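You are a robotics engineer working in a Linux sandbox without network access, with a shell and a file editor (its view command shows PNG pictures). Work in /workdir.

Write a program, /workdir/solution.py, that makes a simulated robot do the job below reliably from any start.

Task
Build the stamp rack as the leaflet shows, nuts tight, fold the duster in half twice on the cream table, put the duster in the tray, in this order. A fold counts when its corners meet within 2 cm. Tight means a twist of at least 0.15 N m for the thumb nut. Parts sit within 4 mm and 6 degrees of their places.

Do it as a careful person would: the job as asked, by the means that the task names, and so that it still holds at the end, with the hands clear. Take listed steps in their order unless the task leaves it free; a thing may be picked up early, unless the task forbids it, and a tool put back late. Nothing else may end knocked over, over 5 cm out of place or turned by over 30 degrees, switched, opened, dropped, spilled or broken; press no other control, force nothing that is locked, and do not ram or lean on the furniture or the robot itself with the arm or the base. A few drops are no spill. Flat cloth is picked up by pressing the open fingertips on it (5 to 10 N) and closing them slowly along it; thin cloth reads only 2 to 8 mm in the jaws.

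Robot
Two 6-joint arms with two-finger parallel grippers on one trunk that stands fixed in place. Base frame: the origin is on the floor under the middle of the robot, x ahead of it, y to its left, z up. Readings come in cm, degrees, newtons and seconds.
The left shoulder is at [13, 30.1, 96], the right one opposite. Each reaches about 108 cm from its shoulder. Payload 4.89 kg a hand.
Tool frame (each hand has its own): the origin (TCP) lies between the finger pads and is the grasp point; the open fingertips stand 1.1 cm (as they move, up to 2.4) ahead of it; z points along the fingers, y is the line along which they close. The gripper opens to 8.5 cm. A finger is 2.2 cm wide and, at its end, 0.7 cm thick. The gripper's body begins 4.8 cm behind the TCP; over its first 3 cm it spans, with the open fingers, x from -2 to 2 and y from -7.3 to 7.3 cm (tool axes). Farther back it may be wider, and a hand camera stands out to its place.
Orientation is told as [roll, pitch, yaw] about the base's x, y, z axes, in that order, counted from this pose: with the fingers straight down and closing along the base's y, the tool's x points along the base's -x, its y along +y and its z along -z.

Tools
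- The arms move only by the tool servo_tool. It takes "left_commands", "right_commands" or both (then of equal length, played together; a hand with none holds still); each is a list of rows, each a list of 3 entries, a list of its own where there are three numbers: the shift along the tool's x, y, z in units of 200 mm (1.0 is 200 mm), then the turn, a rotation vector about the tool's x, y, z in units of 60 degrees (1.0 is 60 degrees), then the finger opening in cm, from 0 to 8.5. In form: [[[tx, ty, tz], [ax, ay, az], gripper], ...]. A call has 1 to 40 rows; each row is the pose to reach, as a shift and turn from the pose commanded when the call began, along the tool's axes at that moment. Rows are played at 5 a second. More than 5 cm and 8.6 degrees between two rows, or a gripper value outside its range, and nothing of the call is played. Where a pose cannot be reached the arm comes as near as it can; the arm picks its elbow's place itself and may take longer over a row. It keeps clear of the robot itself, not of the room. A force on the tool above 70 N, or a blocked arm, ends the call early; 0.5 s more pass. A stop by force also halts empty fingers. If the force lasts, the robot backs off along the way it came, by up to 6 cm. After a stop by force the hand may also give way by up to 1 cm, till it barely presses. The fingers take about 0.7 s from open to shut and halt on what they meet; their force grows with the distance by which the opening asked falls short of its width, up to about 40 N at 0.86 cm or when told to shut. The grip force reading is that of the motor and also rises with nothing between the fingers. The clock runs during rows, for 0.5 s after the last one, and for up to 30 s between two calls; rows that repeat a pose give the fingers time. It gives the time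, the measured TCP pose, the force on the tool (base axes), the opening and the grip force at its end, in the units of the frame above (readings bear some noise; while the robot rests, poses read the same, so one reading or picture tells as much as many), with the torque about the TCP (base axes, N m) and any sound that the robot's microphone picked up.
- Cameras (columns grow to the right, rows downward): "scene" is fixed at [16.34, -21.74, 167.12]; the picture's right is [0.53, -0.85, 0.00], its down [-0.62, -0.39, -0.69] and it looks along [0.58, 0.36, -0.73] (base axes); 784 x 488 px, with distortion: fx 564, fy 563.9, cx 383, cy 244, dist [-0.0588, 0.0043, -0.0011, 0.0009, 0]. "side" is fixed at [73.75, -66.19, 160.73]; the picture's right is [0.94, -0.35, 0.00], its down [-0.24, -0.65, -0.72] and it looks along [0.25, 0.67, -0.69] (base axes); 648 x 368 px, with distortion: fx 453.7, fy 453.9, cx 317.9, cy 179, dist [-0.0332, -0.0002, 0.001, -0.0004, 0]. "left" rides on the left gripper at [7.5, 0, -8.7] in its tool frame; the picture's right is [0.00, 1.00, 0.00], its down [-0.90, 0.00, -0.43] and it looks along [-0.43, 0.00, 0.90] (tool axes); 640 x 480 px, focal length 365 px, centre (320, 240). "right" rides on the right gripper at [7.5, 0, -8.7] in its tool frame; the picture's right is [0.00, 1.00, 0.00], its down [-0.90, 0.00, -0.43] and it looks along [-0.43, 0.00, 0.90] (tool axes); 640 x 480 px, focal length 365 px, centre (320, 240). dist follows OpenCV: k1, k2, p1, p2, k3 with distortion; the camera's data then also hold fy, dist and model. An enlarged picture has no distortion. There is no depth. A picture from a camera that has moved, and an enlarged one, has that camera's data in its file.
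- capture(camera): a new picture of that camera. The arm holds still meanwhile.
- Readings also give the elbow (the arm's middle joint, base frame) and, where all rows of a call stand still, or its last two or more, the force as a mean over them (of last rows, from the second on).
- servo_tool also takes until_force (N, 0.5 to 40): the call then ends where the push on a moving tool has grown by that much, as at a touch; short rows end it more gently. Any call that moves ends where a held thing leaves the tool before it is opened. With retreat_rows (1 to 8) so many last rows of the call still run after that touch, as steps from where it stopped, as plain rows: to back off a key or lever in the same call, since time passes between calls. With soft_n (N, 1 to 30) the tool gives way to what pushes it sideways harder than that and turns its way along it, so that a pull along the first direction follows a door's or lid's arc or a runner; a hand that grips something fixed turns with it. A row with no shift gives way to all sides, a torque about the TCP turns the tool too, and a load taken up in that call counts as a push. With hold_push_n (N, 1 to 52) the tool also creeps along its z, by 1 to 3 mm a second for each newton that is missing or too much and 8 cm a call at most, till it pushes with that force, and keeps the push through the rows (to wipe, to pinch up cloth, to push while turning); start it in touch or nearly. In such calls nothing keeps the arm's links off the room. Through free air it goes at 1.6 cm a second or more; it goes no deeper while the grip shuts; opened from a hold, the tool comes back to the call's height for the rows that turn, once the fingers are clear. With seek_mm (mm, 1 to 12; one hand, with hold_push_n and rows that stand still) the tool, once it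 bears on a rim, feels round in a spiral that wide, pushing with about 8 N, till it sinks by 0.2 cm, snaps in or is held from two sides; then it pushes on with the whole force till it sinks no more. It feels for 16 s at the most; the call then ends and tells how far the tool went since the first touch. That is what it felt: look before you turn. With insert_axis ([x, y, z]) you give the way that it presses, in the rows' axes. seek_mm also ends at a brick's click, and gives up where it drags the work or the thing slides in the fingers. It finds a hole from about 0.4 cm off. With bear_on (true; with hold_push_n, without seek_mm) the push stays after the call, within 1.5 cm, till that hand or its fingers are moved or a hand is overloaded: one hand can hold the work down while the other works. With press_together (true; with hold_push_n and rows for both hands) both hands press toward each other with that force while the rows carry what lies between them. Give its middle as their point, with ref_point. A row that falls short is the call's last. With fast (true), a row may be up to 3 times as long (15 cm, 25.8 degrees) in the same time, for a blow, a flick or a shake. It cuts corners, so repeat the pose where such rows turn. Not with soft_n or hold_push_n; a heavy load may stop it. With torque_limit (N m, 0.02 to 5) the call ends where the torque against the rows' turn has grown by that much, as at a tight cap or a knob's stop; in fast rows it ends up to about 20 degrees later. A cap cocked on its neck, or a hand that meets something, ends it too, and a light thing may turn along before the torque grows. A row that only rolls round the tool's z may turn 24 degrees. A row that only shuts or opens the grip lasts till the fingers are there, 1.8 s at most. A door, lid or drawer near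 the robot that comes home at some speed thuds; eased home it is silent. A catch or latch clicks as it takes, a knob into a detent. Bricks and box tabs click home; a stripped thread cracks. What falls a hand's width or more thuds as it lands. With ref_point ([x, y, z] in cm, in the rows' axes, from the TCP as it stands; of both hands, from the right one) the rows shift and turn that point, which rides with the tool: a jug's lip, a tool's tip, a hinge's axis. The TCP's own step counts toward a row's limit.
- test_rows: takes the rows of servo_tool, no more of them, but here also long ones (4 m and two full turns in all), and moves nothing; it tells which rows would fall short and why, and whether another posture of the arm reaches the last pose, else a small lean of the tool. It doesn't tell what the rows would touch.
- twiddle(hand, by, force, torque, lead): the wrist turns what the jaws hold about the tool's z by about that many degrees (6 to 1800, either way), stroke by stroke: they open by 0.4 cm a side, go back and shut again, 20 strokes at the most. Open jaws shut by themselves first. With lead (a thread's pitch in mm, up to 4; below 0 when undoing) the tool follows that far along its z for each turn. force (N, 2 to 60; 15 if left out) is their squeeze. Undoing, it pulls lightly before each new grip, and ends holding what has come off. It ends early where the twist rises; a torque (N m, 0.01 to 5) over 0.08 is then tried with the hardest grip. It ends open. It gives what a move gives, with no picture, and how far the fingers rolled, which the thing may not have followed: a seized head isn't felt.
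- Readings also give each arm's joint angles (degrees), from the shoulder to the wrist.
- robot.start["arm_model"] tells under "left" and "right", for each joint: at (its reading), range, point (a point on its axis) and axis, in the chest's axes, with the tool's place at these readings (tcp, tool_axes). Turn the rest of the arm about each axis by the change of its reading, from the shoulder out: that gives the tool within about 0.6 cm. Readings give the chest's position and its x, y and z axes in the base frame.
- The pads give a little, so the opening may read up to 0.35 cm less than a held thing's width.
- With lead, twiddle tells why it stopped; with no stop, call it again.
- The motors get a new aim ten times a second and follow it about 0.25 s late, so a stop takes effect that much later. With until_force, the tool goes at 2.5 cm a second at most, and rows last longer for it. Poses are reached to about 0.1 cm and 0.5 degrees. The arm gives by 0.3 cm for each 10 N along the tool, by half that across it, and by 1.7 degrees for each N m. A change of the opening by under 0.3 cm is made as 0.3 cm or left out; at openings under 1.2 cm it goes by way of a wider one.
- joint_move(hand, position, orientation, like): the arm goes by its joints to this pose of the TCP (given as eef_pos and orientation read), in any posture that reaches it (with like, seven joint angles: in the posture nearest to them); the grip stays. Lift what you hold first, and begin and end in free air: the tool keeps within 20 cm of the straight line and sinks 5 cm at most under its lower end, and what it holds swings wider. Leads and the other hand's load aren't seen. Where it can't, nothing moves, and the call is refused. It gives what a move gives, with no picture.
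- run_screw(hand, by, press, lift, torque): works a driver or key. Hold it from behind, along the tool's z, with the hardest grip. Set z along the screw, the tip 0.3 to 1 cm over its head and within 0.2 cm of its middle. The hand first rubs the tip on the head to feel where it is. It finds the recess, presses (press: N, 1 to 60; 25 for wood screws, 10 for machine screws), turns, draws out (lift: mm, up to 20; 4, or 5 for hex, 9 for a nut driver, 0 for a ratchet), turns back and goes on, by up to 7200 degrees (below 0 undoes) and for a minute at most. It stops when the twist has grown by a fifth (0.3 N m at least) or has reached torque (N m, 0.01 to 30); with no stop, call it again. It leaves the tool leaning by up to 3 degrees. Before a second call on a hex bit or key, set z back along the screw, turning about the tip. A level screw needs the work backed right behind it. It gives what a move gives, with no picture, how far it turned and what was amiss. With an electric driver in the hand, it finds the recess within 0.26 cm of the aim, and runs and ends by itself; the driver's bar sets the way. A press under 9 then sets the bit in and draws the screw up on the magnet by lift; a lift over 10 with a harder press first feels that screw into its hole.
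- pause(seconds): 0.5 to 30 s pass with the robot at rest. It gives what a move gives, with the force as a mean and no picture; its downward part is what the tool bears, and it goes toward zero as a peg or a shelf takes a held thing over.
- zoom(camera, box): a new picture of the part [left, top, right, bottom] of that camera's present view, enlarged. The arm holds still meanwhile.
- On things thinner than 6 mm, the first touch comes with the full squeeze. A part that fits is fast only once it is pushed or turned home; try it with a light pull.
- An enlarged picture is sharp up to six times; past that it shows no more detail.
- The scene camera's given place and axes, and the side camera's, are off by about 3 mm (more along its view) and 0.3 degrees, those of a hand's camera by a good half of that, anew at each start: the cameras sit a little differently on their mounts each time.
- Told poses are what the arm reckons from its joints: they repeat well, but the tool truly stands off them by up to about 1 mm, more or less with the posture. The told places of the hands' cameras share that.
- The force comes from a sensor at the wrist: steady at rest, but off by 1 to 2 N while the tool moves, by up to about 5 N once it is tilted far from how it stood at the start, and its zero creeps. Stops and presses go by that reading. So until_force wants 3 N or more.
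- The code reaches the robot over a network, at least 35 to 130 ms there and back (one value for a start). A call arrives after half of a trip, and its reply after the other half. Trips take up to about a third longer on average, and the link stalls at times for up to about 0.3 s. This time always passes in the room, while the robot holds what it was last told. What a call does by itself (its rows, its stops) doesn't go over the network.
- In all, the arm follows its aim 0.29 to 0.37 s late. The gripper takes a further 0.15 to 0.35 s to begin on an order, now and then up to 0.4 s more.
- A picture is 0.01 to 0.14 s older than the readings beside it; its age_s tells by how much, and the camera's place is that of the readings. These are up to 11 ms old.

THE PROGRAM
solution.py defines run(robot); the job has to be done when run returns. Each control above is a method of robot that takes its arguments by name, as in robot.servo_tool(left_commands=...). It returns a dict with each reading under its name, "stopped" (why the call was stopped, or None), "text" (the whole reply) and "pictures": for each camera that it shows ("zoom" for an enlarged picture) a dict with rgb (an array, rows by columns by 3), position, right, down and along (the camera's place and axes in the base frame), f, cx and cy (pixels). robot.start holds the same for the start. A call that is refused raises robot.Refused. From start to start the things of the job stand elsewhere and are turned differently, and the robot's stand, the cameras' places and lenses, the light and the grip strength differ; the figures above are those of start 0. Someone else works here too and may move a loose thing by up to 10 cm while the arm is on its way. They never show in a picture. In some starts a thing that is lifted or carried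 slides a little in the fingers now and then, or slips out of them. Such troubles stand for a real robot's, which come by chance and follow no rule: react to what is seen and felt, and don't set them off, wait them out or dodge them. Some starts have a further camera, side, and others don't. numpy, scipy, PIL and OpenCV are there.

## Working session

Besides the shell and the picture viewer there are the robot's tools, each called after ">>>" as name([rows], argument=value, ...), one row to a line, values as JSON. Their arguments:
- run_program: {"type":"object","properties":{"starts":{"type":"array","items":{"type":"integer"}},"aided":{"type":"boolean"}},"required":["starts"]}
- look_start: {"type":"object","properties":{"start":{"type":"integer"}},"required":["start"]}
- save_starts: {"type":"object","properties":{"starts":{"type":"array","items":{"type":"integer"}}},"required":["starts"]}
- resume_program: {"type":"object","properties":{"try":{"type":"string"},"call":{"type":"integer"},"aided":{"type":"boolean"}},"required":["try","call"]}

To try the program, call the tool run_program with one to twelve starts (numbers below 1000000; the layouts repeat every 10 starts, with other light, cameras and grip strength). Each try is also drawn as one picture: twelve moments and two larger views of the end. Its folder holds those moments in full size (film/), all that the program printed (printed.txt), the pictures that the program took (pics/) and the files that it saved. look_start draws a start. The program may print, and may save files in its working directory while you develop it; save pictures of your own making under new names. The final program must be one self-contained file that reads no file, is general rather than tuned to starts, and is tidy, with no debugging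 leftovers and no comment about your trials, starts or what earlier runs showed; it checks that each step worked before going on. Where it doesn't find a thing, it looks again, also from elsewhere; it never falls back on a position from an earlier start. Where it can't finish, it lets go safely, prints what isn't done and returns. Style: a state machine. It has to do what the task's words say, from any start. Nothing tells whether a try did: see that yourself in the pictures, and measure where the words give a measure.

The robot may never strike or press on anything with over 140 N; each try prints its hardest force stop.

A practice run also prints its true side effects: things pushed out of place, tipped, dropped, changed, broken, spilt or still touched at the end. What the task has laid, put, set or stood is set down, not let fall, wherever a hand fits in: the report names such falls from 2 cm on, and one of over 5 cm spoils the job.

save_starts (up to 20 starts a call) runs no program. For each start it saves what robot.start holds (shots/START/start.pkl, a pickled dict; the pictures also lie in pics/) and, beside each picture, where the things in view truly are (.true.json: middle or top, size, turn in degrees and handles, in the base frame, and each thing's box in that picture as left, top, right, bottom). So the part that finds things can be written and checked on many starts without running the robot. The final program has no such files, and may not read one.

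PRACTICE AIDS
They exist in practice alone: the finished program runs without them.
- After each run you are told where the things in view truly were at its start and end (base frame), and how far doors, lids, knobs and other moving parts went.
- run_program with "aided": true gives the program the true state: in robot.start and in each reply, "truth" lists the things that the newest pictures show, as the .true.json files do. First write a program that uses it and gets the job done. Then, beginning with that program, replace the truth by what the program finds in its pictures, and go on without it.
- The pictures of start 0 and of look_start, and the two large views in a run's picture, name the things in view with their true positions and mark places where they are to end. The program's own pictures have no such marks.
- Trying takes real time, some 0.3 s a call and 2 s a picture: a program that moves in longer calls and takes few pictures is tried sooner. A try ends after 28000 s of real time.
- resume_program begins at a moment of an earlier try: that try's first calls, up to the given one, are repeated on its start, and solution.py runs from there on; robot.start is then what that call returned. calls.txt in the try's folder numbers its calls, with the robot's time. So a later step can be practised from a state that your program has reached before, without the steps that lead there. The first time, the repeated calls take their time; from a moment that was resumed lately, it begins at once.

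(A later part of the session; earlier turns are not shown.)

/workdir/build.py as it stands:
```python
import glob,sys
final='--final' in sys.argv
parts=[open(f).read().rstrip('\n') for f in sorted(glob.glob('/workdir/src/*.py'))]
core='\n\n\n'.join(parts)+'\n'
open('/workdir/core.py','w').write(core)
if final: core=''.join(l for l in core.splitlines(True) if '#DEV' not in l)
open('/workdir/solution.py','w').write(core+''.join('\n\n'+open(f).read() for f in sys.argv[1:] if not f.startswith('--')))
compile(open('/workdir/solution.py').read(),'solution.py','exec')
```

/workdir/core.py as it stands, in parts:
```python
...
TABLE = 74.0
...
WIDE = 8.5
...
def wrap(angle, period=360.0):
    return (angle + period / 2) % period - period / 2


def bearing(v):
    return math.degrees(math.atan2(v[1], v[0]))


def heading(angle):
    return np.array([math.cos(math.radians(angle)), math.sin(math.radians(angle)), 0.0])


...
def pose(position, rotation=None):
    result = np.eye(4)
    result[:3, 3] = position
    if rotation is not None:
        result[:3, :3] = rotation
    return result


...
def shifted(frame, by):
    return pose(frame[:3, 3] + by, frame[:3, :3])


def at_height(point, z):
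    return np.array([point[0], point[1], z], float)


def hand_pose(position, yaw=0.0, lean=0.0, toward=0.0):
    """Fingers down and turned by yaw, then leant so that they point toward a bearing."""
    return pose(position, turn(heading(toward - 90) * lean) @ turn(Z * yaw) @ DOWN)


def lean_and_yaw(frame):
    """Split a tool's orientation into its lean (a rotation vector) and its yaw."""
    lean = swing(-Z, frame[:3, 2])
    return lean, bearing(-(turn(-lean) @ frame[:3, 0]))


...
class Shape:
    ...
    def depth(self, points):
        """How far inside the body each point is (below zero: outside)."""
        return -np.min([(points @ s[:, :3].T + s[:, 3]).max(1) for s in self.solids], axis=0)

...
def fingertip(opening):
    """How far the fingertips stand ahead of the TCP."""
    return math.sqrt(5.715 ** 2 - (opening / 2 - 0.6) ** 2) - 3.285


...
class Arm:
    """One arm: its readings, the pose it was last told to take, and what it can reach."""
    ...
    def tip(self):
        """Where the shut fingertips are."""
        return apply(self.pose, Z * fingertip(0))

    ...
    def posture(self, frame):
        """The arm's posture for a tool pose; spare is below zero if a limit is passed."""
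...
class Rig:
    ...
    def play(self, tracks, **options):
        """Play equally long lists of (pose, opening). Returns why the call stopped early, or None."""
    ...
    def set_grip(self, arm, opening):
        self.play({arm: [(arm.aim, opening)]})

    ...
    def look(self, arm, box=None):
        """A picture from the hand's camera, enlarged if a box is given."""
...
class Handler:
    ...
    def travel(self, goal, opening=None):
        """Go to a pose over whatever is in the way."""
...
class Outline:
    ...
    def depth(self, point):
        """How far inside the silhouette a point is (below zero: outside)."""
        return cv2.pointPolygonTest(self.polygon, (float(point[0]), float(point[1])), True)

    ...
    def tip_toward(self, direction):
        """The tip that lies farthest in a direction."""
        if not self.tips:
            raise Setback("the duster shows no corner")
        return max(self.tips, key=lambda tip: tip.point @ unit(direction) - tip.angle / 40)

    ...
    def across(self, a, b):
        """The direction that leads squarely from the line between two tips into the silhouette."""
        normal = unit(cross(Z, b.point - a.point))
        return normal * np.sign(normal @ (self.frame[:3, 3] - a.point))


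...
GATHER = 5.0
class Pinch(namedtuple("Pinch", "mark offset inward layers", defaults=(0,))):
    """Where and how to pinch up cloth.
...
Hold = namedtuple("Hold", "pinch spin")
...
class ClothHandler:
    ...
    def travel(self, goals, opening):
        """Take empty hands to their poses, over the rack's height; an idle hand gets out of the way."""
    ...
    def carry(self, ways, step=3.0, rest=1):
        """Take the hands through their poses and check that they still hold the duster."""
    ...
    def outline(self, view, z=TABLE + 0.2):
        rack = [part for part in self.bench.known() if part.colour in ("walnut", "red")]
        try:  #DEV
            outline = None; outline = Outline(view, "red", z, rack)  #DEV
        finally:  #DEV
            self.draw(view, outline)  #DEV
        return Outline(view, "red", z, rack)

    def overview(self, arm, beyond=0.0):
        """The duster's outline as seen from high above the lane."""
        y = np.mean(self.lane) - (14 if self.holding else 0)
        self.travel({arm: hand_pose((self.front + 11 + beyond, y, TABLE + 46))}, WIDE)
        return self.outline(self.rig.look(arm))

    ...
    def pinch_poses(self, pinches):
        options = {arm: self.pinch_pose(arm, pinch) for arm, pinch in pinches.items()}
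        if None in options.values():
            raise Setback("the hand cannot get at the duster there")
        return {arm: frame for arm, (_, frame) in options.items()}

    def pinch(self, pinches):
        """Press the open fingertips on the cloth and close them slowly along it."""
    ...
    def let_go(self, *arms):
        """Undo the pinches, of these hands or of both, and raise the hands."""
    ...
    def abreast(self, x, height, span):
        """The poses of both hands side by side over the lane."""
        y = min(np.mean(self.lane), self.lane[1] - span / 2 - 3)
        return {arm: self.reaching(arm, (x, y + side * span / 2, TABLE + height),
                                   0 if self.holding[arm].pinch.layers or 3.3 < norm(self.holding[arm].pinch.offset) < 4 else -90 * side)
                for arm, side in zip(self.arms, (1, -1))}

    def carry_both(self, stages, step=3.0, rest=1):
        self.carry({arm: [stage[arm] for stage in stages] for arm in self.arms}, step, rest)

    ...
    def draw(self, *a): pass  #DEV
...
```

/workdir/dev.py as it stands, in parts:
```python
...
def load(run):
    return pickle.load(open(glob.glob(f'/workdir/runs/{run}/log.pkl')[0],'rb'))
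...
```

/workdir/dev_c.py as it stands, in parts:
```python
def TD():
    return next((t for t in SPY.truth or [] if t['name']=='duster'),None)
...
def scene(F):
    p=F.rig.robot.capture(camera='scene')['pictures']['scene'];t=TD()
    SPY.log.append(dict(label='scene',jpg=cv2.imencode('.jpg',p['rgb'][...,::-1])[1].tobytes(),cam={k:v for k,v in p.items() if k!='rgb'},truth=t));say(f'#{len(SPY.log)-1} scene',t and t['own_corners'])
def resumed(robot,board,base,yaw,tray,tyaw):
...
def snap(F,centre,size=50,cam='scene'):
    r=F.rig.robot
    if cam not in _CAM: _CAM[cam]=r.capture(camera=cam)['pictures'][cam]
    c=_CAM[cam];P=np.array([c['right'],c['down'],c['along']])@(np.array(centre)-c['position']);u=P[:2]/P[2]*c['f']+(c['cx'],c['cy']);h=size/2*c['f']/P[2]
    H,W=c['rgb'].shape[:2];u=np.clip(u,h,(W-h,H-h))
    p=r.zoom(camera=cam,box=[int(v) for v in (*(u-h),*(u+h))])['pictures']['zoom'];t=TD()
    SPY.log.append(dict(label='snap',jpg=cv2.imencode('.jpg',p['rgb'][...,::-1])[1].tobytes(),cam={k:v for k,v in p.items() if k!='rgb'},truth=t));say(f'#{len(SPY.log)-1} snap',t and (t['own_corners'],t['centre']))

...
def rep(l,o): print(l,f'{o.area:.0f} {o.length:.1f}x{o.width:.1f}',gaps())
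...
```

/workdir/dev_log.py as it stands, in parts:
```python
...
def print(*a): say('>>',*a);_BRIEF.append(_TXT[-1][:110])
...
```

View /workdir/tmp/a.png

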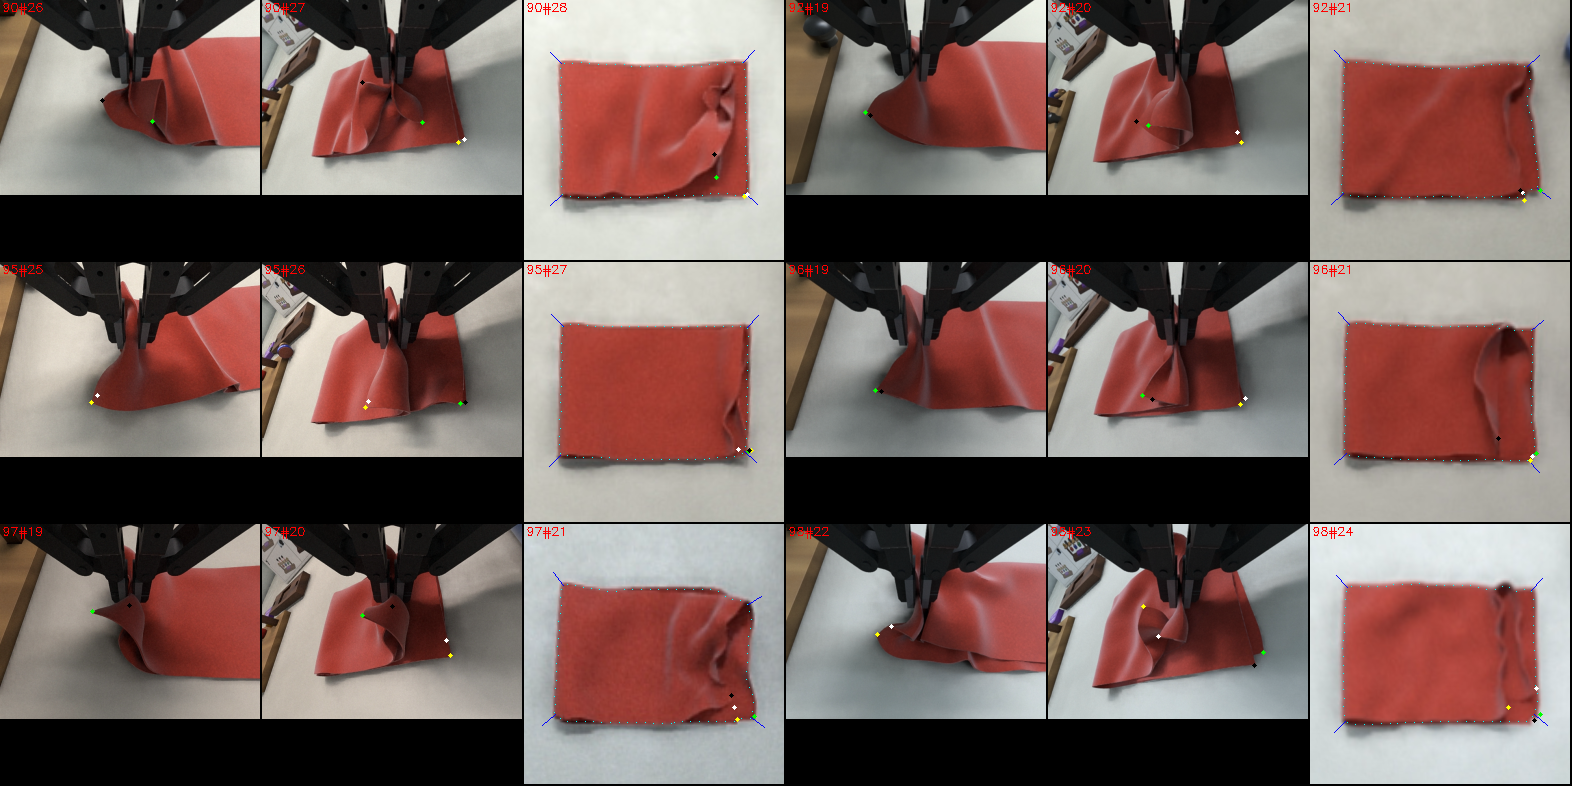

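```bash
cd /workdir; export PYTHONPATH=$PYTHONPATH:/workdir; grep -n "#1[7-9]\|#2[0-9]" runs/030_start92/log.txt | cut -c1-170; sed -n 1,110p src/50_plan.py
```

```text
74:[88 183s] #17 area 423 35.7x12.3 ([[66.9, 40.2, 74.3], [66.2, 4.9, 74.3], [66.9, 5.0, 74.1], [67.0, 40.2, 74.2]], 0.51)
76:[90 187s] #18 area 241 23.0x12.5 ([[66.9, 40.2, 74.3], [66.2, 4.9, 74.3], [66.9, 5.0, 74.1], [67.0, 40.2, 74.2]], 0.51)
82:[95 197s] #19 - ([[68.8, 38.5, 76.8], [66.3, 5.4, 74.3], [67.0, 5.6, 74.1], [69.2, 38.6, 75.0]], 0.46)
84:[97 203s] #20 - ([[67.5, 9.6, 78.5], [66.3, 5.3, 74.3], [67.0, 5.5, 74.1], [68.4, 11.8, 77.8]], 0.25)
86:[101 210s] #21 area 212 18.2x12.5 ([[67.0, 4.0, 74.9], [66.3, 5.3, 74.2], [67.0, 5.5, 74.1], [66.7, 5.9, 76.0]], 0.25)
88:[103 213s] #22 area 226 19.6x13.4 ([[67.0, 4.0, 74.9], [66.3, 5.3, 74.2], [67.0, 5.5, 74.1], [66.7, 5.9, 76.0]], 0.25)
94:[108 223s] #23 - ([[67.6, 6.4, 78.0], [67.1, 7.2, 77.0], [67.5, 7.3, 75.6], [66.5, 10.5, 79.1]], 0.22)
96:[110 228s] #24 - ([[67.2, -8.9, 95.7], [66.7, -9.0, 93.8], [67.0, -8.7, 92.5], [63.4, -5.5, 95.6]], 0.07)
98:[112 233s] #25 - ([[78.0, -22.4, 78.9], [77.6, -22.5, 76.7], [77.4, -22.1, 75.5], [74.7, -20.4, 79.2]], 0.22)
101:[116 240s] #26 - ([[78.6, -24.5, 74.5], [77.1, -23.6, 74.7], [77.1, -23.1, 74.5], [77.2, -23.7, 75.5]], 0.27)
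102:[116 240s] #27 area 217 18.4x12.6 ([[78.6, -24.5, 74.5], [77.1, -23.6, 74.7], [77.1, -23.1, 74.5], [77.2, -23.7, 75.5]], 0.27)
# ---------------------------------------------------------------- grips and paths

# frame: the tool's pose in the part's frame as the fingers close; held: the same once they have squared the part.
Grasp = namedtuple("Grasp", "frame held width yaw slant cant cost levelling")
Plan = namedtuple("Plan", "part grasp opening target cost")

ACROSS, QUARTERS, ALL_ROUND = (90, -90), (0, 90, -90, 180), range(0, 360, 15)
# Where a part may be gripped: the point between the pads, the width there, how far the
# fingertips pass that point, and the hand's yaws. The first of each list is preferred.
GRIPS = {
    "base": [((0, y, 1.9), 7.0, 0.9, ACROSS) for y in (0, -4, 4, -7, 7)],
    "pad": [((0, 0, 1.3), 4.6, 0.35, ACROSS), ((0, 0, 1.3), 7.2, 0.3, (0, 180)),
            ((0, -1.8, 1.3), 4.6, 0.35, ACROSS), ((0, 1.8, 1.3), 4.6, 0.35, ACROSS)],
    "post": [((0, 0, 8.0), 1.6, 2.0, QUARTERS), ((0, 0, 5.5), 1.6, 0.15, QUARTERS),
             ((0, 0, 8.0), 1.6, 0.15, QUARTERS), ((0, 0, 2.5), 1.6, 0.15, QUARTERS)],
    "bar": [((-0.2, y, 0.3), 4.0, depth, ACROSS) for depth in (0.8, 0.15) for y in (2.5, -2.5)],
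    "nut": [((0, 0, 0.8), 2.45, depth, ALL_ROUND) for depth in (0.48, 0.25)],
    "stamp": [((0, 0, 4.93), 2.2, 0.68, ALL_ROUND), ((0, 0, 1.1), 3.2, 0.55, ALL_ROUND)],
    "knob": [((0, 0, 1.45), 2.6, depth, ALL_ROUND) for depth in (0.85, 0.35)],
}
# A round part that lies on its side may also be gripped end to end, over this length.
LENGTHS = {"nut": 1.4, "stamp": PEG_TOP, "knob": 2.2}
# The gap on each side between pad and part, and the room round the hand: from easy to tight.
LEEWAYS = ((1.1, 0.7), (0.7, 0.35), (0.4, 0.12))


@lru_cache(maxsize=None)
def grasps_of(kind):
    """All the tool poses, in the part's frame, that grip a kind of part."""
    grips = [(anchor, width, depth, [(yaw, turn(Z * yaw)) for yaw in yaws])
             for anchor, width, depth, yaws in GRIPS[kind]]
    if kind in LENGTHS:
        grips.append((Z * LENGTHS[kind] / 2, LENGTHS[kind], 0.55,
                      [(yaw, turn(Z * yaw) @ turn(X * side)) for yaw in ACROSS for side in ACROSS]))
    grasps = []
    for rank, (anchor, width, depth, turns) in enumerate(grips):
        for (yaw, rotation), slant in itertools.product(turns, [*range(-180, 180, 10), -65, -55, -5, 5, 55, 65]):
            sides = (0.0,) if abs(slant) <= 20 else (0.0, -0.5, 0.5)
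            cants = (0, -4, 4, -7, 7, -10, 10) if kind in ("base", "pad", "bar") else (0,)
            for side, cant in itertools.product(sides, cants):
                frame, held = (pose(anchor, rotation @ turn(Y * slant) @ turn(X * angle) @ DOWN)
                               @ pose((side, 0, depth - fingertip(width))) for angle in (cant, 0))
                cost = 4 * rank + 8 * abs(side) + 2 * abs(cant)
                grasps.append(Grasp(frame, held, width, yaw, slant, cant, cost, rotation.T))
    return grasps


class Space:
    """The obstacles on the table as points, for testing poses of the hand and its load."""

    def __init__(self, bench, *without):
        self.parts = bench.known(*without)
        heaps = bench.heaps
        for part in filter(lambda part: part and part.round and part.pose is not None, without):
            heaps = heaps[norm(heaps - part.middle) > part.shape.radius + 3.5]
        clouds = [part.cloud for part in self.parts + bench.fixtures] + [heaps + Z * up for up in (-1.0, 0.5, 2.0)]
        self.points = np.concatenate(clouds)
        self.points = self.points[self.points[:, 2] > TABLE + 0.15]
        self.points = self.points[np.argsort(self.points[:, 2])]
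        self.far = bench.limits[1][0]

    def hits(self, frame, boxes):
        """Whether any obstacle lies in one of the boxes, which are given in the frame."""
        low, high = boxes[:, 0], boxes[:, 1]
        lowest = frame[2, 3] + np.minimum(low * frame[2, :3], high * frame[2, :3]).sum(1).min()
        points = apply(inverse(frame), self.points[np.searchsorted(self.points[:, 2], lowest):])
        points = points[((points > low.min(0)) & (points < high.max(0))).all(1)][:, None]
        return ((points > low) & (points < high)).all(2).any()

    def admits_hand(self, arm, frame, opening, room, under=0.1):
        """Whether the hand fits at a pose, with some room round it and under its fingertips."""
        boxes = hand_boxes(round(opening, 1)).copy()
        margins = np.tile([room, room, under], (len(boxes), 1))
        margins[4:] += 0.3
        margins[-1] += 0.5
        lows = frame[2, 3] + np.minimum(boxes[:, 0] * frame[2, :3], boxes[:, 1] * frame[2, :3]).sum(1)
        fars = frame[0, 3] + np.maximum(boxes[:, 0] * frame[0, :3], boxes[:, 1] * frame[0, :3]).sum(1)
        if (lows < TABLE + margins[:, 2]).any() or (fars > self.far + 0.25 * (lows - TABLE)).any():
            return False
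        if self.hits(frame, boxes + np.stack([-margins, margins], 1)):
            return False
        if frame[2, 2] > -0.8:
            joints = arm.posture(frame).joints
            return joints[:, 2].min() > TABLE + 7 and all(
                segment_distance(self.points[::5], a, b).min() > 6.5 for a, b in zip(joints, joints[1:]))
        return True

    def admits_part(self, part, frame, room):
        """Whether a part's bounding box, grown by some room, is free at a pose."""
        hull = part.shape.hull
        return not self.hits(frame, np.array([[hull.min(0) - room, hull.max(0) + room]]))

    def covers(self, part):
        """Whether another loose part lies on the part or over it."""
        back = inverse(part.pose)
        return any(part.shape.hides(apply(back, other.cloud), apply(back, part.middle - 999 * Z), -0.2).sum() > 3
                   for other in self.parts if other.kind not in ("board", "base") and not other.fitted
                   and norm(other.middle - part.middle) < other.shape.radius + part.shape.radius)


class Planner:
    """Chooses grips, places to put things down, and paths."""

    def __init__(self, bench, arm):
        self.bench, self.arm = bench, arm

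    def strain(self, frame):
        """How awkward a pose of the hand is; None if the arm cannot take it."""
        posture = self.arm.posture(frame)
        if posture.spare < 0 or posture.joints[:, 1].max() > self.bench.limits[1][1] + 8:
```

```bash
cd /workdir; export PYTHONPATH=$PYTHONPATH:/workdir; cp -r src tmp/src030
cat > dev_f1.py <<'E'
def cz(): return np.array(TD()['own_corners']).round(1).tolist()
def edge(F,arm,o,side,depth,share=.5,layers=2):
    a,b=(o.tip_toward(x*X+side*Y) for x in(-1,1));inward=o.across(a,b)
    p=Pinch(a.point,(b.point-a.point)*share+(depth-GATHER/2)*inward,inward,layers)
    F.travel({arm:shifted(F.pinch_poses({arm:p})[arm],7*Z)},GATHER)
    o=F.outline(F.rig.look(arm));q=p.point+GATHER/2*inward
    F.pinch({arm:p._replace(offset=p.offset+(depth-o.depth(q))*inward)})
    print('pinch',depth,arm.opening);F.draw(F.rig.look(arm),None)
def flip(F,arm,o,side,depth,share,short,lean,low):
    edge(F,arm,o,side,depth,share)
    a,b=(o.tip_toward(x*X-side*Y) for x in(-1,1));along,start=-o.across(a,b),arm.tip
    end=at_height(a.point+share*(b.point-a.point)-short*along,TABLE+low);yaw=bearing(along)+F.holding[arm].spin
    way=[hand_pose(start+s*(end-start)+h*Z,yaw,l*lean,bearing(-along))@pose(-Z*fingertip(0)) for s,h,l in((.13,4,0),(.37,7,.3),(.6,7,.7),(.85,3,1),(1,0,1))]
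    F.carry({arm:way},1.5,2);F.draw(F.rig.look(arm),None)
    F.holding={};F.rig.set_grip(arm,2.);F.carry({arm:[shifted(arm.aim,3*along+.3*Z),shifted(arm.aim,4*along+6*Z)]},1.5,0)
    return (a.point+b.point)/2,along
def near(F,arm,p):
    F.travel({arm:hand_pose(at_height(p,TABLE+16))},WIDE);return F.outline(F.rig.look(arm))
def stroke(F,arm,end,along,h,gap=7.):
    way=[hand_pose(at_height(end+d*along,TABLE+z+fingertip(gap)),wrap(bearing(along)+20,180)-20) for d,z in((-9,8),(-8,h),(2.5,h),(3,6))]
    F.travel({arm:way[0]},gap);F.carry({arm:way[1:]},1.2,0)
def main(robot):
    F=resumed(robot,(74.69,54.92),(95.04,41.56),-0.39,(77.4,-13.88),-51.47);L,R=F.arms;F.TILT=V['tilt']
    o=F.outline(F.rig.look(L));rep('strip',o)
    end,along=flip(F,L,o,-1,V['depth'],V['share'],V['short'],V['lean'],V['low'])
    o=near(F,L,end-7*along);rep('fold2',o);print(cz())
    for h in V['strokes']:
        stroke(F,L,end,along,h);o=near(F,L,end-7*along);rep(f'stroke {h}',o);print(cz())
E
cat > v.sh <<'E'
cd /workdir; echo "V=dict($2)" > tmp/v.py; python3 build.py dev_log.py dev_c.py $1 tmp/v.py
E
cat > last.sh <<'E'
# sh last.sh cols n [which]: sheet of the last n runs
cd /workdir; export PYTHONPATH=$PYTHONPATH:/workdir; rm -f tmp/a.png; python3 cs.py -$1 $(ls runs | tail -$2 | sed "s/start//; s/\$/:${3:-every}/")
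E
sh v.sh dev_f1.py "tilt=2,depth=2.5,share=.5,short=2,lean=40,low=1.8,strokes=(1.2,.8)"
```

```text
(no output)
```

>>> resume_program(try="030_start92", call=88, aided=true)

```text
start 92: the program ran to its end; ended at 236 s after 22 calls; force stops 0; side effects: none; picture: runs/031_start92/film.png
truly, at the start (base frame, cm): stamp rack base middle [94.9, 41.6, 75.1], turned -91.0 degrees; small ink pad middle [89.6, 62.4, 74.8], turned -101.0 degrees; rack post middle [81.5, 64.0, 80.0], turned -90.0 degrees; rack post middle [81.5, 46.0, 80.0], turned -90.0 degrees; slotted bar middle [67.5, 55.0, 76.9], turned -90.0 degrees; round stamp middle [80.5, 55.0, 78.5], turned -90.0 degrees; round stamp middle [86.8, 53.0, 75.4], turned -180.0 degrees; round stamp middle [80.5, 59.6, 78.5], turned -90.0 degrees; thumb nut middle [71.3, 68.7, 75.2], turned 179.0 degrees; thumb nut middle [88.4, 72.0, 74.7], turned -73.0 degrees; stamp knob middle [76.8, 43.4, 76.7], turned 3.0 degrees; stamp knob middle [74.0, 55.0, 76.7], turned 90.0 degrees; stamp knob middle [60.2, 53.9, 75.1], turned 81.0 degrees; duster middle [86.0, 9.7, 76.0], its own corners [[78.9, 2.6, 74.1], [79.4, 14.1, 76.5], [92.1, 12.5, 74.1], [92.6, 1.4, 74.2]], 29% lying open; cream table top [98.5, 24.0, 74.0], turned -90.0 degrees; duster tray top [77.7, -13.9, 74.4], turned -51.0 degrees
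truly, at the end (base frame, cm): stamp rack base middle [94.9, 41.6, 75.1], turned -91.0 degrees; small ink pad middle [89.6, 62.4, 74.8], turned -101.0 degrees; rack post middle [81.6, 64.3, 80.0], turned -90.0 degrees; rack post middle [81.5, 46.4, 80.0], turned -90.0 degrees; slotted bar middle [67.5, 55.4, 76.9], turned -90.0 degrees; round stamp middle [80.5, 55.4, 78.5], turned -90.0 degrees; round stamp middle [86.8, 53.0, 75.4], turned -180.0 degrees; round stamp middle [80.6, 59.9, 78.5], turned -90.0 degrees; thumb nut middle [71.3, 68.7, 75.2], turned 179.0 degrees; thumb nut middle [88.4, 72.0, 74.7], turned -73.0 degrees; stamp knob middle [76.6, 44.9, 76.7], turned 3.0 degrees; stamp knob middle [74.0, 55.4, 76.7], turned 90.0 degrees; stamp knob middle [60.2, 53.9, 75.1], turned 81.0 degrees; duster middle [72.1, 31.3, 74.5], its own corners [[66.2, 40.2, 74.4], [66.8, 39.9, 74.8], [64.2, 30.2, 74.6], [66.2, 40.3, 74.2]], 28% lying open; cream table top [98.5, 24.0, 74.0], turned -90.0 degrees; duster tray top [77.8, -13.8, 74.4], turned -52.0 degrees
[1 184s] >> strip 424 35.7x12.3 [ 0.1  0.7 35.2 35.2 35.3 35.3]
[7 197s] >> pinch 2.50 0.19
[14 209s] >> fold2 240 19.5x15.1 [ 0.2  0.9  0.9 10.3 10.6 10.6]
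[14 209s] >> [[67.0, 40.0, 74.4], [67.6, 39.5, 74.8], [63.8, 29.9, 74.5], [67.1, 40.0, 74.2]]
[18 223s] >> stroke 1.2 237 19.2x15.0 [ 0.2  0.8  0.9 10.3 10.6 10.6]
[18 223s] >> [[67.0, 40.0, 74.4], [67.5, 39.5, 74.8], [63.9, 29.9, 74.5], [67.0, 40.0, 74.2]]
[22 236s] >> stroke 0.8 236 19.1x15.0 [ 0.2  0.8  0.9 10.  10.2 10.3]
[22 236s] >> [[66.2, 40.2, 74.4], [66.8, 39.9, 74.8], [64.2, 30.2, 74.6], [66.2, 40.3, 74.2]]
[22 236s] >> END real 79 pics 7
```

```bash
cd /workdir; ls runs | tail -2; sh last.sh 4 1
```

```text
030_start99
031_start92
```

View /workdir/tmp/a.png

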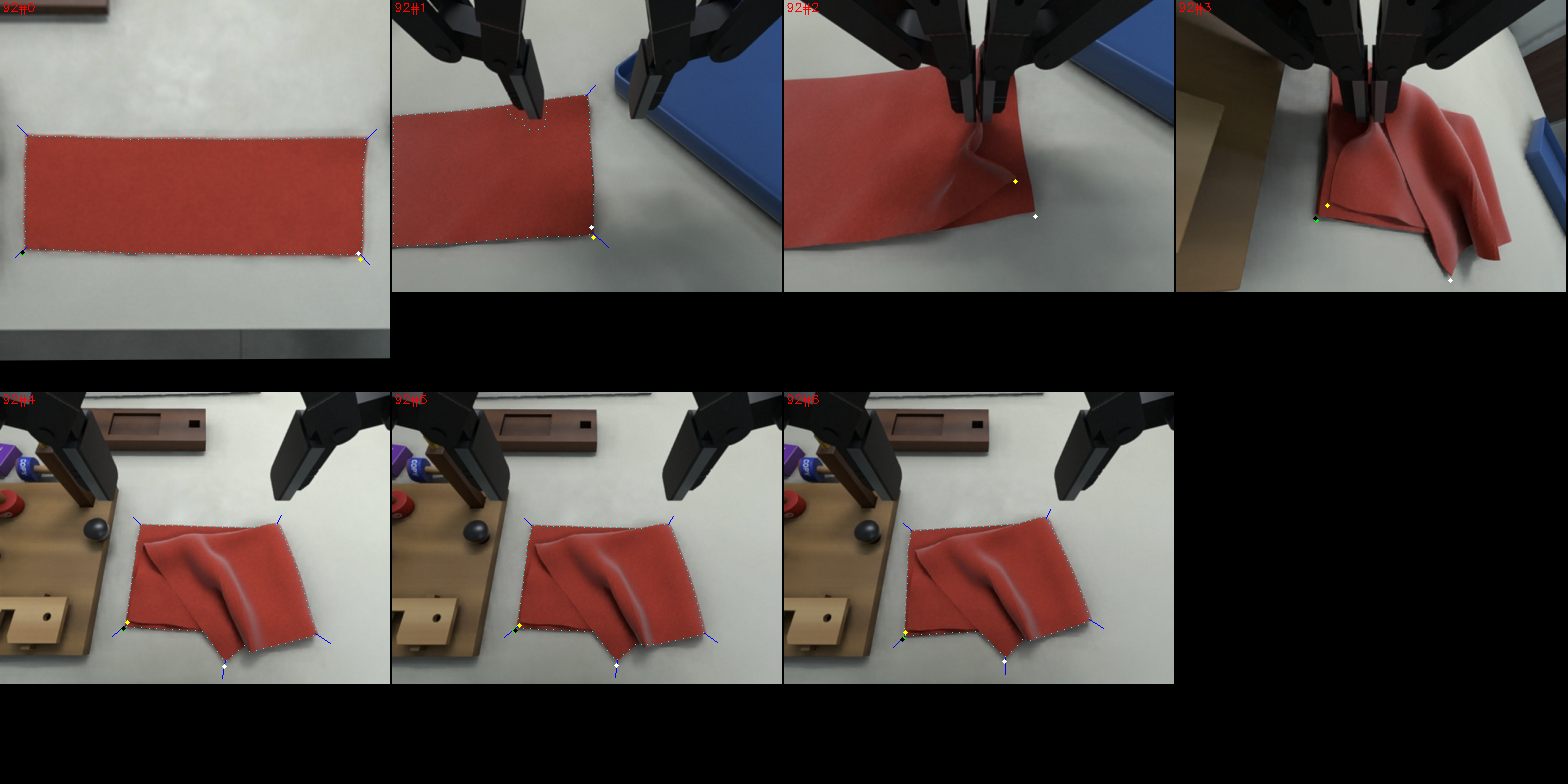

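```bash
cd /workdir; export PYTHONPATH=$PYTHONPATH:/workdir; sed -n 110,125p src/50_plan.py
cat > tmp/r1.py <<'E'
from core import *
import pickle
s=pickle.load(open('shots/0/start.pkl','rb'));R=Arm('right',s);L=Arm('left',s)
def fp(p,to,tilt,roll): return hand_pose(p,to+roll,90-tilt,to)@pose(-Z*fingertip(0))
for front,y in((59.5,17),(59.5,32),(64.5,17),(64.5,32)):
  for tilt in(20,30,40):
    print(front,y,tilt,[(round(q.spare),round(q.roll),round(q.joints[:,2].min())) for roll in(90,-90) for q in[R.posture(fp((front-.6,y,74.2),0,tilt,roll)),R.posture(fp((front-12,y-10,87),90,tilt,roll)),R.posture(fp((front+15,y-10,75),90,tilt,roll))]])
E
python3 tmp/r1.py
python3 - <<'E'
import json,glob
for s in range(20):
    f=glob.glob(f'/workdir/shots/{s}/pics/*scene.true.json')
    if not f: continue
    T=json.load(open(f[0]));T=T['things'] if isinstance(T,dict) else T
    print(s,[(t['name'][:11],t.get('top') or t.get('centre'),t.get('yaw')) for t in T if t['name'] in('cream table','duster tray')])
E
```

```text
        if posture.spare < 0 or posture.joints[:, 1].max() > self.bench.limits[1][1] + 8:
            return None
        sideways = frame[:3, 2] @ heading(posture.pan + 90)
        lean, camera_low = angle_between(frame[:3, 2], -Z), max(-frame[2, 0], 0)
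        return (abs(posture.roll) / 25 + max(1.5 - posture.spare, 0) * 3 + (lean / 20) ** 2
                + 25 * camera_low ** 2 + 12 * sideways ** 2 + 40 * abs(frame[2, 1]))

    def leeway(self, space, frame, width):
        """The index of the easiest of LEEWAYS with which the hand gets to a pose, or None."""
        if not space.admits_hand(self.arm, frame, width + 0.5, 0.0):
            return None
        way = [frame] + [shifted(frame, by) for by in (-2 * frame[:3, 2], -5 * frame[:3, 2], 3 * Z)]
        for index, (gap, room) in enumerate(LEEWAYS):
            if all(space.admits_hand(self.arm, at, min(width + 2 * gap, WIDE), room) for at in way):
                return index
        return None
59.5 17 20 [(5, 66, 73), (-3, 144, 90), (-4, 156, 80), (5, -114, 73), (-3, -36, 90), (-4, -24, 80)]
59.5 17 30 [(7, 58, 79), (2, 150, 95), (1, 160, 84), (7, -122, 79), (2, -30, 95), (1, -20, 84)]
59.5 17 40 [(9, 53, 84), (6, 152, 99), (3, 161, 87), (9, -127, 84), (6, -28, 99), (5, -19, 87)]
59.5 32 20 [(3, 60, 74), (2, 121, 86), (-1, 133, 76), (3, -120, 74), (2, -59, 86), (-1, -47, 76)]
59.5 32 30 [(5, 51, 79), (5, 129, 92), (3, 142, 82), (5, -129, 79), (5, -51, 92), (3, -38, 82)]
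59.5 32 40 [(8, 46, 85), (8, 134, 98), (6, 147, 87), (8, -134, 85), (8, -46, 98), (6, -33, 87)]
64.5 17 20 [(6, 68, 73), (-3, 147, 90), (-4, 157, 80), (6, -112, 73), (-3, -33, 90), (-4, -23, 80)]
64.5 17 30 [(8, 61, 78), (1, 152, 96), (1, 161, 84), (8, -119, 78), (1, -28, 96), (1, -19, 84)]
64.5 17 40 [(10, 56, 84), (5, 154, 99), (3, 162, 87), (10, -124, 84), (5, -26, 99), (5, -18, 87)]
64.5 32 20 [(4, 63, 73), (1, 124, 87), (-1, 135, 76), (4, -117, 73), (1, -56, 87), (-1, -45, 76)]
64.5 32 30 [(6, 54, 79), (5, 132, 93), (2, 144, 82), (6, -126, 79), (5, -48, 93), (2, -36, 82)]
64.5 32 40 [(7, 49, 84), (8, 137, 98), (6, 148, 87), (7, -131, 84), (8, -43, 98), (6, -32, 87)]
0 [('cream table', [98.5, 29.0, 74.0], -90.0), ('duster tray', [82.2, -10.0, 74.4], -65.0)]
1 [('cream table', [103.5, 24.0, 74.0], -90.0), ('duster tray', [81.7, -15.4, 74.4], -84.0)]
2 [('cream table', [98.5, 24.0, 74.0], -90.0), ('duster tray', [77.7, -13.8, 74.4], -51.0)]
3 [('cream table', [103.5, 19.0, 74.0], -90.0), ('duster tray', [85.1, -16.9, 74.4], -79.0)]
4 [('cream table', [103.5, 19.0, 74.0], -90.0), ('duster tray', [86.6, -19.5, 74.4], -107.0)]
5 [('cream table', [98.5, 19.0, 74.0], -90.0), ('duster tray', [78.1, -20.2, 74.4], -84.0)]
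6 [('cream table', [98.5, 24.0, 74.0], -90.0), ('duster tray', [78.1, -15.1, 74.4], -103.0)]
7 [('cream table', [98.5, 29.0, 74.0], -90.0), ('duster tray', [80.0, -9.5, 74.4], -87.0)]
8 [('cream table', [98.5, 34.0, 74.0], -90.0), ('duster tray', [76.2, -5.1, 74.4], -70.0)]
9 [('cream table', [98.5, 24.0, 74.0], -90.0), ('duster tray', [81.6, -14.4, 74.4], -73.0)]
10 [('cream table', [98.5, 29.0, 74.0], -90.0), ('duster tray', [82.2, -10.0, 74.4], -65.0)]
11 [('cream table', [103.5, 24.0, 74.0], -90.0), ('duster tray', [81.7, -15.4, 74.4], -84.0)]
12 [('cream table', [98.5, 24.0, 74.0], -90.0), ('duster tray', [77.7, -13.9, 74.4], -51.0)]
13 [('cream table', [103.5, 19.0, 74.0], -90.0), ('duster tray', [85.1, -16.9, 74.4], -79.0)]
14 [('cream table', [103.5, 19.0, 74.0], -90.0), ('duster tray', [86.6, -19.5, 74.4], -107.0)]
15 [('cream table', [98.5, 19.0, 74.0], -90.0), ('duster tray', [78.1, -20.2, 74.4], -84.0)]
16 [('cream table', [98.5, 24.0, 74.0], -90.0), ('duster tray', [78.1, -15.1, 74.4], -103.0)]
17 [('cream table', [98.5, 29.0, 74.0], -90.0), ('duster tray', [80.0, -9.5, 74.4], -87.0)]
18 [('cream table', [98.5, 34.0, 74.0], -90.0), ('duster tray', [76.2, -5.1, 74.4], -70.0)]
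19 [('cream table', [98.5, 24.0, 74.0], -90.0), ('duster tray', [81.6, -14.4, 74.4], -73.0)]
```

```bash
cd /workdir; export PYTHONPATH=$PYTHONPATH:/workdir
cat >> dev_c.py <<'E'
def cz(): return np.array(TD()['own_corners']).round(1).tolist()
def near(F,arm,p,h=16):
    F.travel({arm:hand_pose(at_height(p,TABLE+h))},WIDE);return F.outline(F.rig.look(arm))
def r92(robot): return resumed(robot,(74.5,54.92),(95.04,41.56),-0.39,(77.4,-13.88),-51.47)
E
cat > dev_f2.py <<'E'
def fp(p,to,tilt,roll=-90): return hand_pose(p,to+roll,90-tilt,to)@pose(-Z*fingertip(0))
def lay1(F):
    L,R=F.arms
    for a,s in((L,1),(R,-1)): F.holding[a]=Hold(Pinch(0,np.zeros(3),0),wrap(lean_and_yaw(a.aim)[1]+90*s))
    span=F.span+.6;last=V['last']
    st=[F.abreast(F.front+x,h,span) for x,h in((-12,18),(-12,13),(-7,7),(last-5,4),(last,1.2))]
    F.carry_both(st[:3],3.5,0);F.carry_both(st[3:],2.);F.let_go()
def flat(F,arm,y,tilt,roll=-90,to=0):
    g=fp((F.front-.6,y,TABLE+.1),to,tilt,roll)
    F.travel({arm:shifted(g,-8*X+8*Z)},7.)
    F.carry({arm:[shifted(g,-7*X-1.5*Z)]},3);F.draw(F.rig.look(arm),None)
    F.carry({arm:[shifted(g,-1.0*Z+.5*X)]},2);F.draw(F.rig.look(arm),None)
    F.rig.play({arm:[(shifted(g,(-1.0*Z+.5*X)*k/7),k) for k in(6,5,4,3,2,1.2,0,0,0,0)]})
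    print('flat',arm.opening,arm.force);F.draw(F.rig.look(arm),None);F.holding[arm]=Hold(Pinch(0,0,0),roll)
def main(robot):
    F=r92(robot);L,R=F.arms
    if F.holding: lay1(F)
    o=F.overview(L,-4);rep('strip',o);print(cz())
    nl,nr,fl,fr=(o.tip_toward(x*X+y*Y).point for x in(-1,1) for y in(1,-1));a,b=(nl+nr)/2,(fl+fr)/2;print(a,b)
    flat(F,R,a[1]+V['dy'],30)
    p=Pinch(b,-1.4*X+V['dy']/2*Y,-X);A=hand_pose(p.point+Z*fingertip(5),V['yaw'])
    F.pinch_poses=lambda ps:{L:A};F.travel({L:shifted(A,7*Z)},5.);F.pinch({L:p});print('A',L.opening)
    span=L.tip[0]-R.tip[0]+.6;m=(L.tip+R.tip)/2;d0=L.tip[1]-R.tip[1]
    def st(x,h,to,tilt,dx=0,dz=-2.2):
        c=np.array([F.front+x,m[1],TABLE+h]);u=heading(to)
        return {L:hand_pose(c+span/2*u+dx*X+Z*(dz+fingertip(0)),to+V['yaw']),R:fp(c-span/2*u,to,tilt)}
    x0=m[0]-F.front
    F.carry_both([st(x0,6,0,30),st(x0,22,0,35)],2.);F.draw(F.rig.look(R),None);snap(F,R.tip-8*Z,30,'scene')
    F.carry_both([st(-12,22,90,40)],3.,3);F.draw(F.rig.look(R),None);snap(F,R.tip-8*Z,30,'scene')
    F.carry_both([st(-12,13,90,40),st(-6,8,90,40),st(9,5,90,40,-1,-1),st(13.5,2,90,40,-1.2,-.5)],2.);F.draw(F.rig.look(R),None)
    F.let_go(L);F.holding={};F.rig.set_grip(R,1.5);F.carry({R:[shifted(R.aim,-5*Y+1*Z),shifted(R.aim,-8*Y+6*Z)]},1.5)
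    o=near(F,L,(F.front+8,m[1]));rep('fold2',o);print(cz())
E
sh v.sh dev_f2.py "last=6.8,dy=1.2,yaw=0"
```

```text
(no output)
```

>>> resume_program(try="030_start92", call=82, aided=true)

```text
start 92: the program ran to its end; ended at 239 s after 33 calls; force stops 0; side effects: none; picture: runs/032_start92/film.png
truly, at the start (base frame, cm): stamp rack base middle [94.9, 41.6, 75.1], turned -91.0 degrees; small ink pad middle [89.6, 62.4, 74.8], turned -101.0 degrees; rack post middle [81.5, 64.0, 80.0], turned -90.0 degrees; rack post middle [81.5, 46.0, 80.0], turned -90.0 degrees; slotted bar middle [67.5, 55.0, 76.9], turned -90.0 degrees; round stamp middle [80.5, 55.0, 78.5], turned -90.0 degrees; round stamp middle [86.8, 53.0, 75.4], turned -180.0 degrees; round stamp middle [80.5, 59.6, 78.5], turned -90.0 degrees; thumb nut middle [71.3, 68.7, 75.2], turned 179.0 degrees; thumb nut middle [88.4, 72.0, 74.7], turned -73.0 degrees; stamp knob middle [76.8, 43.4, 76.7], turned 3.0 degrees; stamp knob middle [74.0, 55.0, 76.7], turned 90.0 degrees; stamp knob middle [60.2, 53.9, 75.1], turned 81.0 degrees; duster middle [86.0, 9.7, 76.0], its own corners [[78.9, 2.6, 74.1], [79.4, 14.1, 76.5], [92.1, 12.5, 74.1], [92.6, 1.4, 74.2]], 29% lying open; cream table top [98.5, 24.0, 74.0], turned -90.0 degrees; duster tray top [77.7, -13.9, 74.4], turned -51.0 degrees
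truly, at the end (base frame, cm): stamp rack base middle [94.9, 41.6, 75.1], turned -91.0 degrees; small ink pad middle [89.6, 62.4, 74.8], turned -101.0 degrees; rack post middle [81.5, 64.0, 80.0], turned -90.0 degrees; rack post middle [81.5, 46.0, 80.0], turned -90.0 degrees; slotted bar middle [67.5, 55.0, 76.9], turned -90.0 degrees; round stamp middle [80.5, 55.0, 78.5], turned -90.0 degrees; round stamp middle [86.8, 53.0, 75.4], turned -180.0 degrees; round stamp middle [80.5, 59.6, 78.5], turned -90.0 degrees; thumb nut middle [71.3, 68.7, 75.2], turned 179.0 degrees; thumb nut middle [88.4, 72.0, 74.7], turned -73.0 degrees; stamp knob middle [76.8, 43.4, 76.7], turned 3.0 degrees; stamp knob middle [74.0, 55.0, 76.7], turned 90.0 degrees; stamp knob middle [60.2, 53.9, 75.1], turned 81.0 degrees; duster middle [67.7, 18.5, 74.9], its own corners [[58.0, 17.6, 74.0], [63.4, 15.3, 74.9], [62.0, 15.9, 74.4], [57.5, 18.9, 73.8]], 24% lying open; cream table top [98.5, 24.0, 74.0], turned -90.0 degrees; duster tray top [77.8, -13.8, 74.4], turned -52.0 degrees
[6 183s] >> strip 336 35.7x10.4 [ 0.8  1.2 34.6 34.6 34.8 34.8]
[6 183s] >> [[56.6, 39.8, 71.7], [56.6, 5.0, 71.7], [57.4, 5.2, 71.8], [57.7, 39.8, 71.2]]
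[6 183s] >> [57.44 22.11 74.2 ] [67.48 22.02 74.2 ]
[12 194s] >> flat 0.51 [-7.3 -1.  -2. ]
[18 213s] >> A 0.26
[33 239s] >> fold2 205 21.3x12.0 [1.4 1.6 4.4 5.4 5.9 7. ]
[33 239s] >> [[58.0, 17.6, 74.0], [63.4, 15.3, 74.9], [62.0, 15.9, 74.4], [57.5, 18.9, 73.8]]
[33 239s] >> END real 249 pics 11
```

```bash
cd /workdir; sh last.sh 4 1
```

```text
(no output)
```

View /workdir/tmp/a.png

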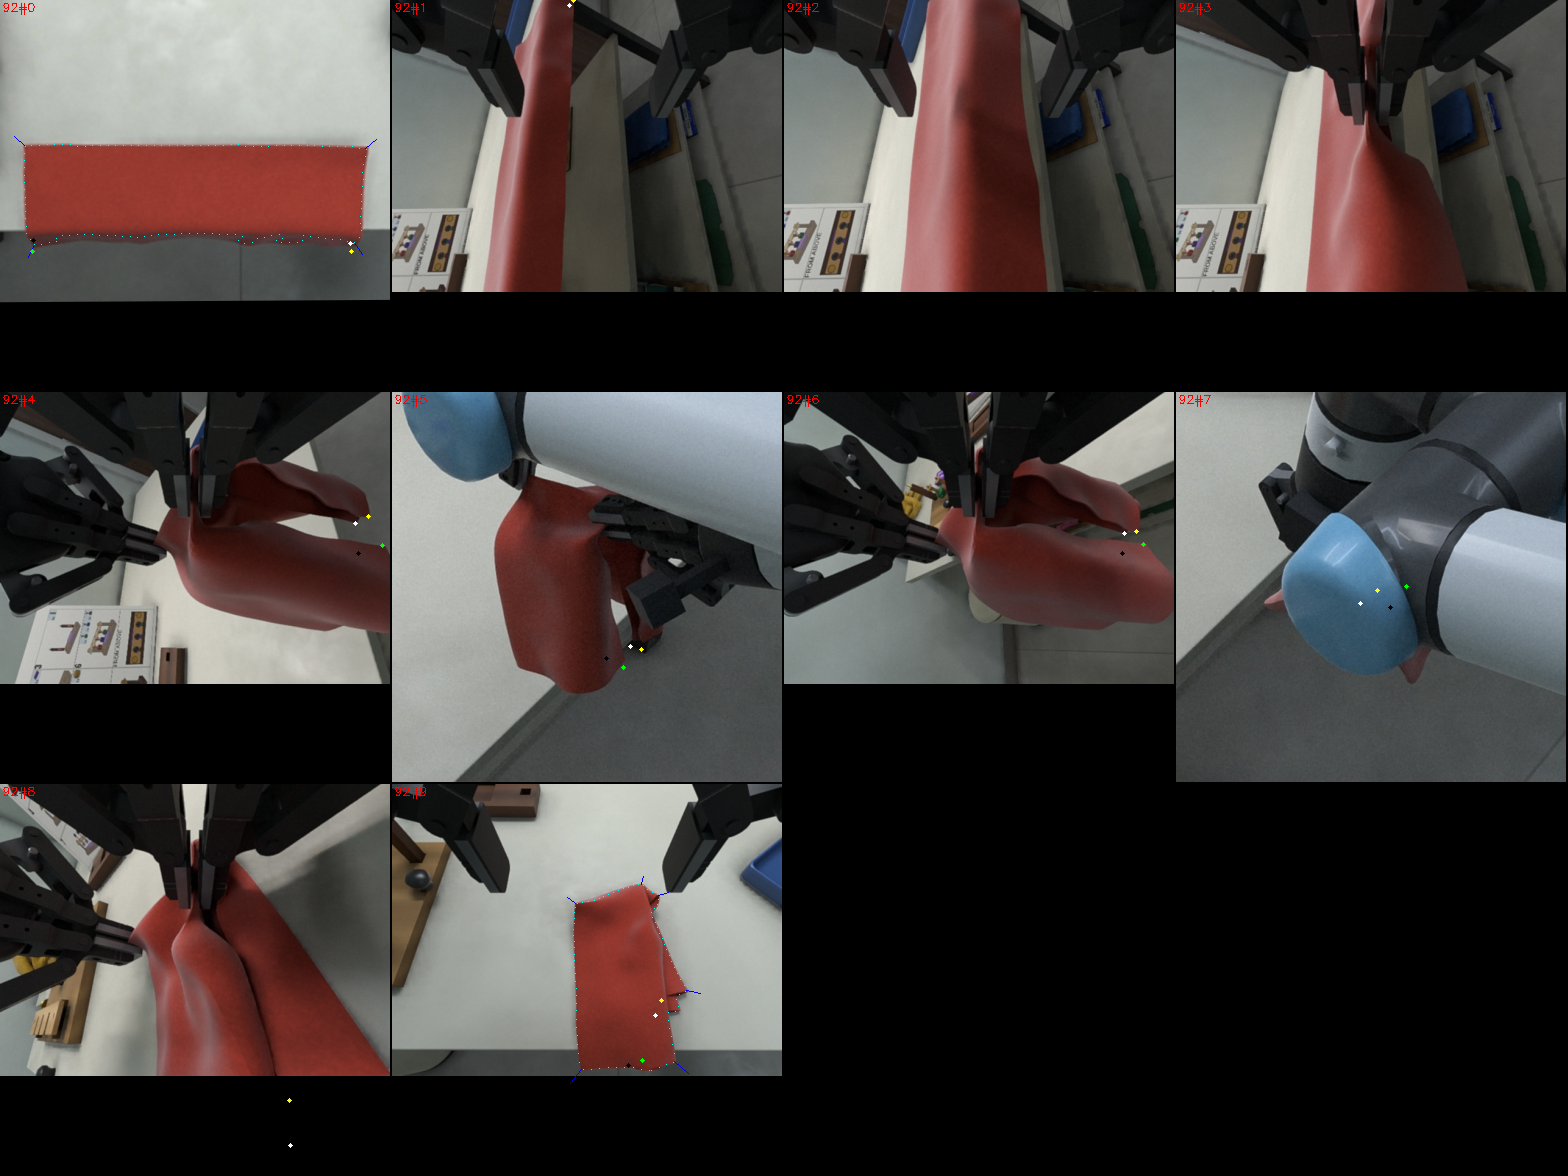

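```bash
cd /workdir; for f in runs/02[1-8]_*/log.txt; do awk -v f=$f '/>> fold1|strip/{s=1} s&&/pinched/{print f,$0}' $f; done | cut -c1-130 | head -50
```

```text
runs/027_start62/log.txt [170 478s] pinched left 0.24 [ 0.3 -1.2  7.4] [69.01 22.38 76.55]
runs/027_start66/log.txt [123 312s] pinched left 0.87 [-0.6 -1.2  8.5] [69.59 20.32 76.69]
runs/027_start66/log.txt [138 353s] pinched right 0.44 [-0.4  0.2  8.3] [70.49  8.47 76.96]
runs/027_start67/log.txt [147 401s] pinched left 0.36 [0.6 0.3 7.4] [69.97 24.89 76.7 ]
runs/027_start67/log.txt [162 443s] pinched right 0.88 [-0.5 -1.9  7.5] [70.87 15.95 76.73]
runs/028_start72/log.txt [130 353s] pinched left 0.4 [1. 2. 8.] [72.88 36.31 76.68] 13
runs/028_start72/log.txt [143 380s] pinched right 0.43 [ 0.1 -1.7  6.4] [70.68 10.48 76.7 ] 9
runs/028_start72/log.txt [155 401s] pinched right 0.88 [-0.2 -3.   7.8] [71.33 12.83 76.63] 5
runs/028_start72/log.txt [167 422s] pinched right 0.4 [ 0.8 -2.3  8.4] [72.25 14.53 76.73] 0
```

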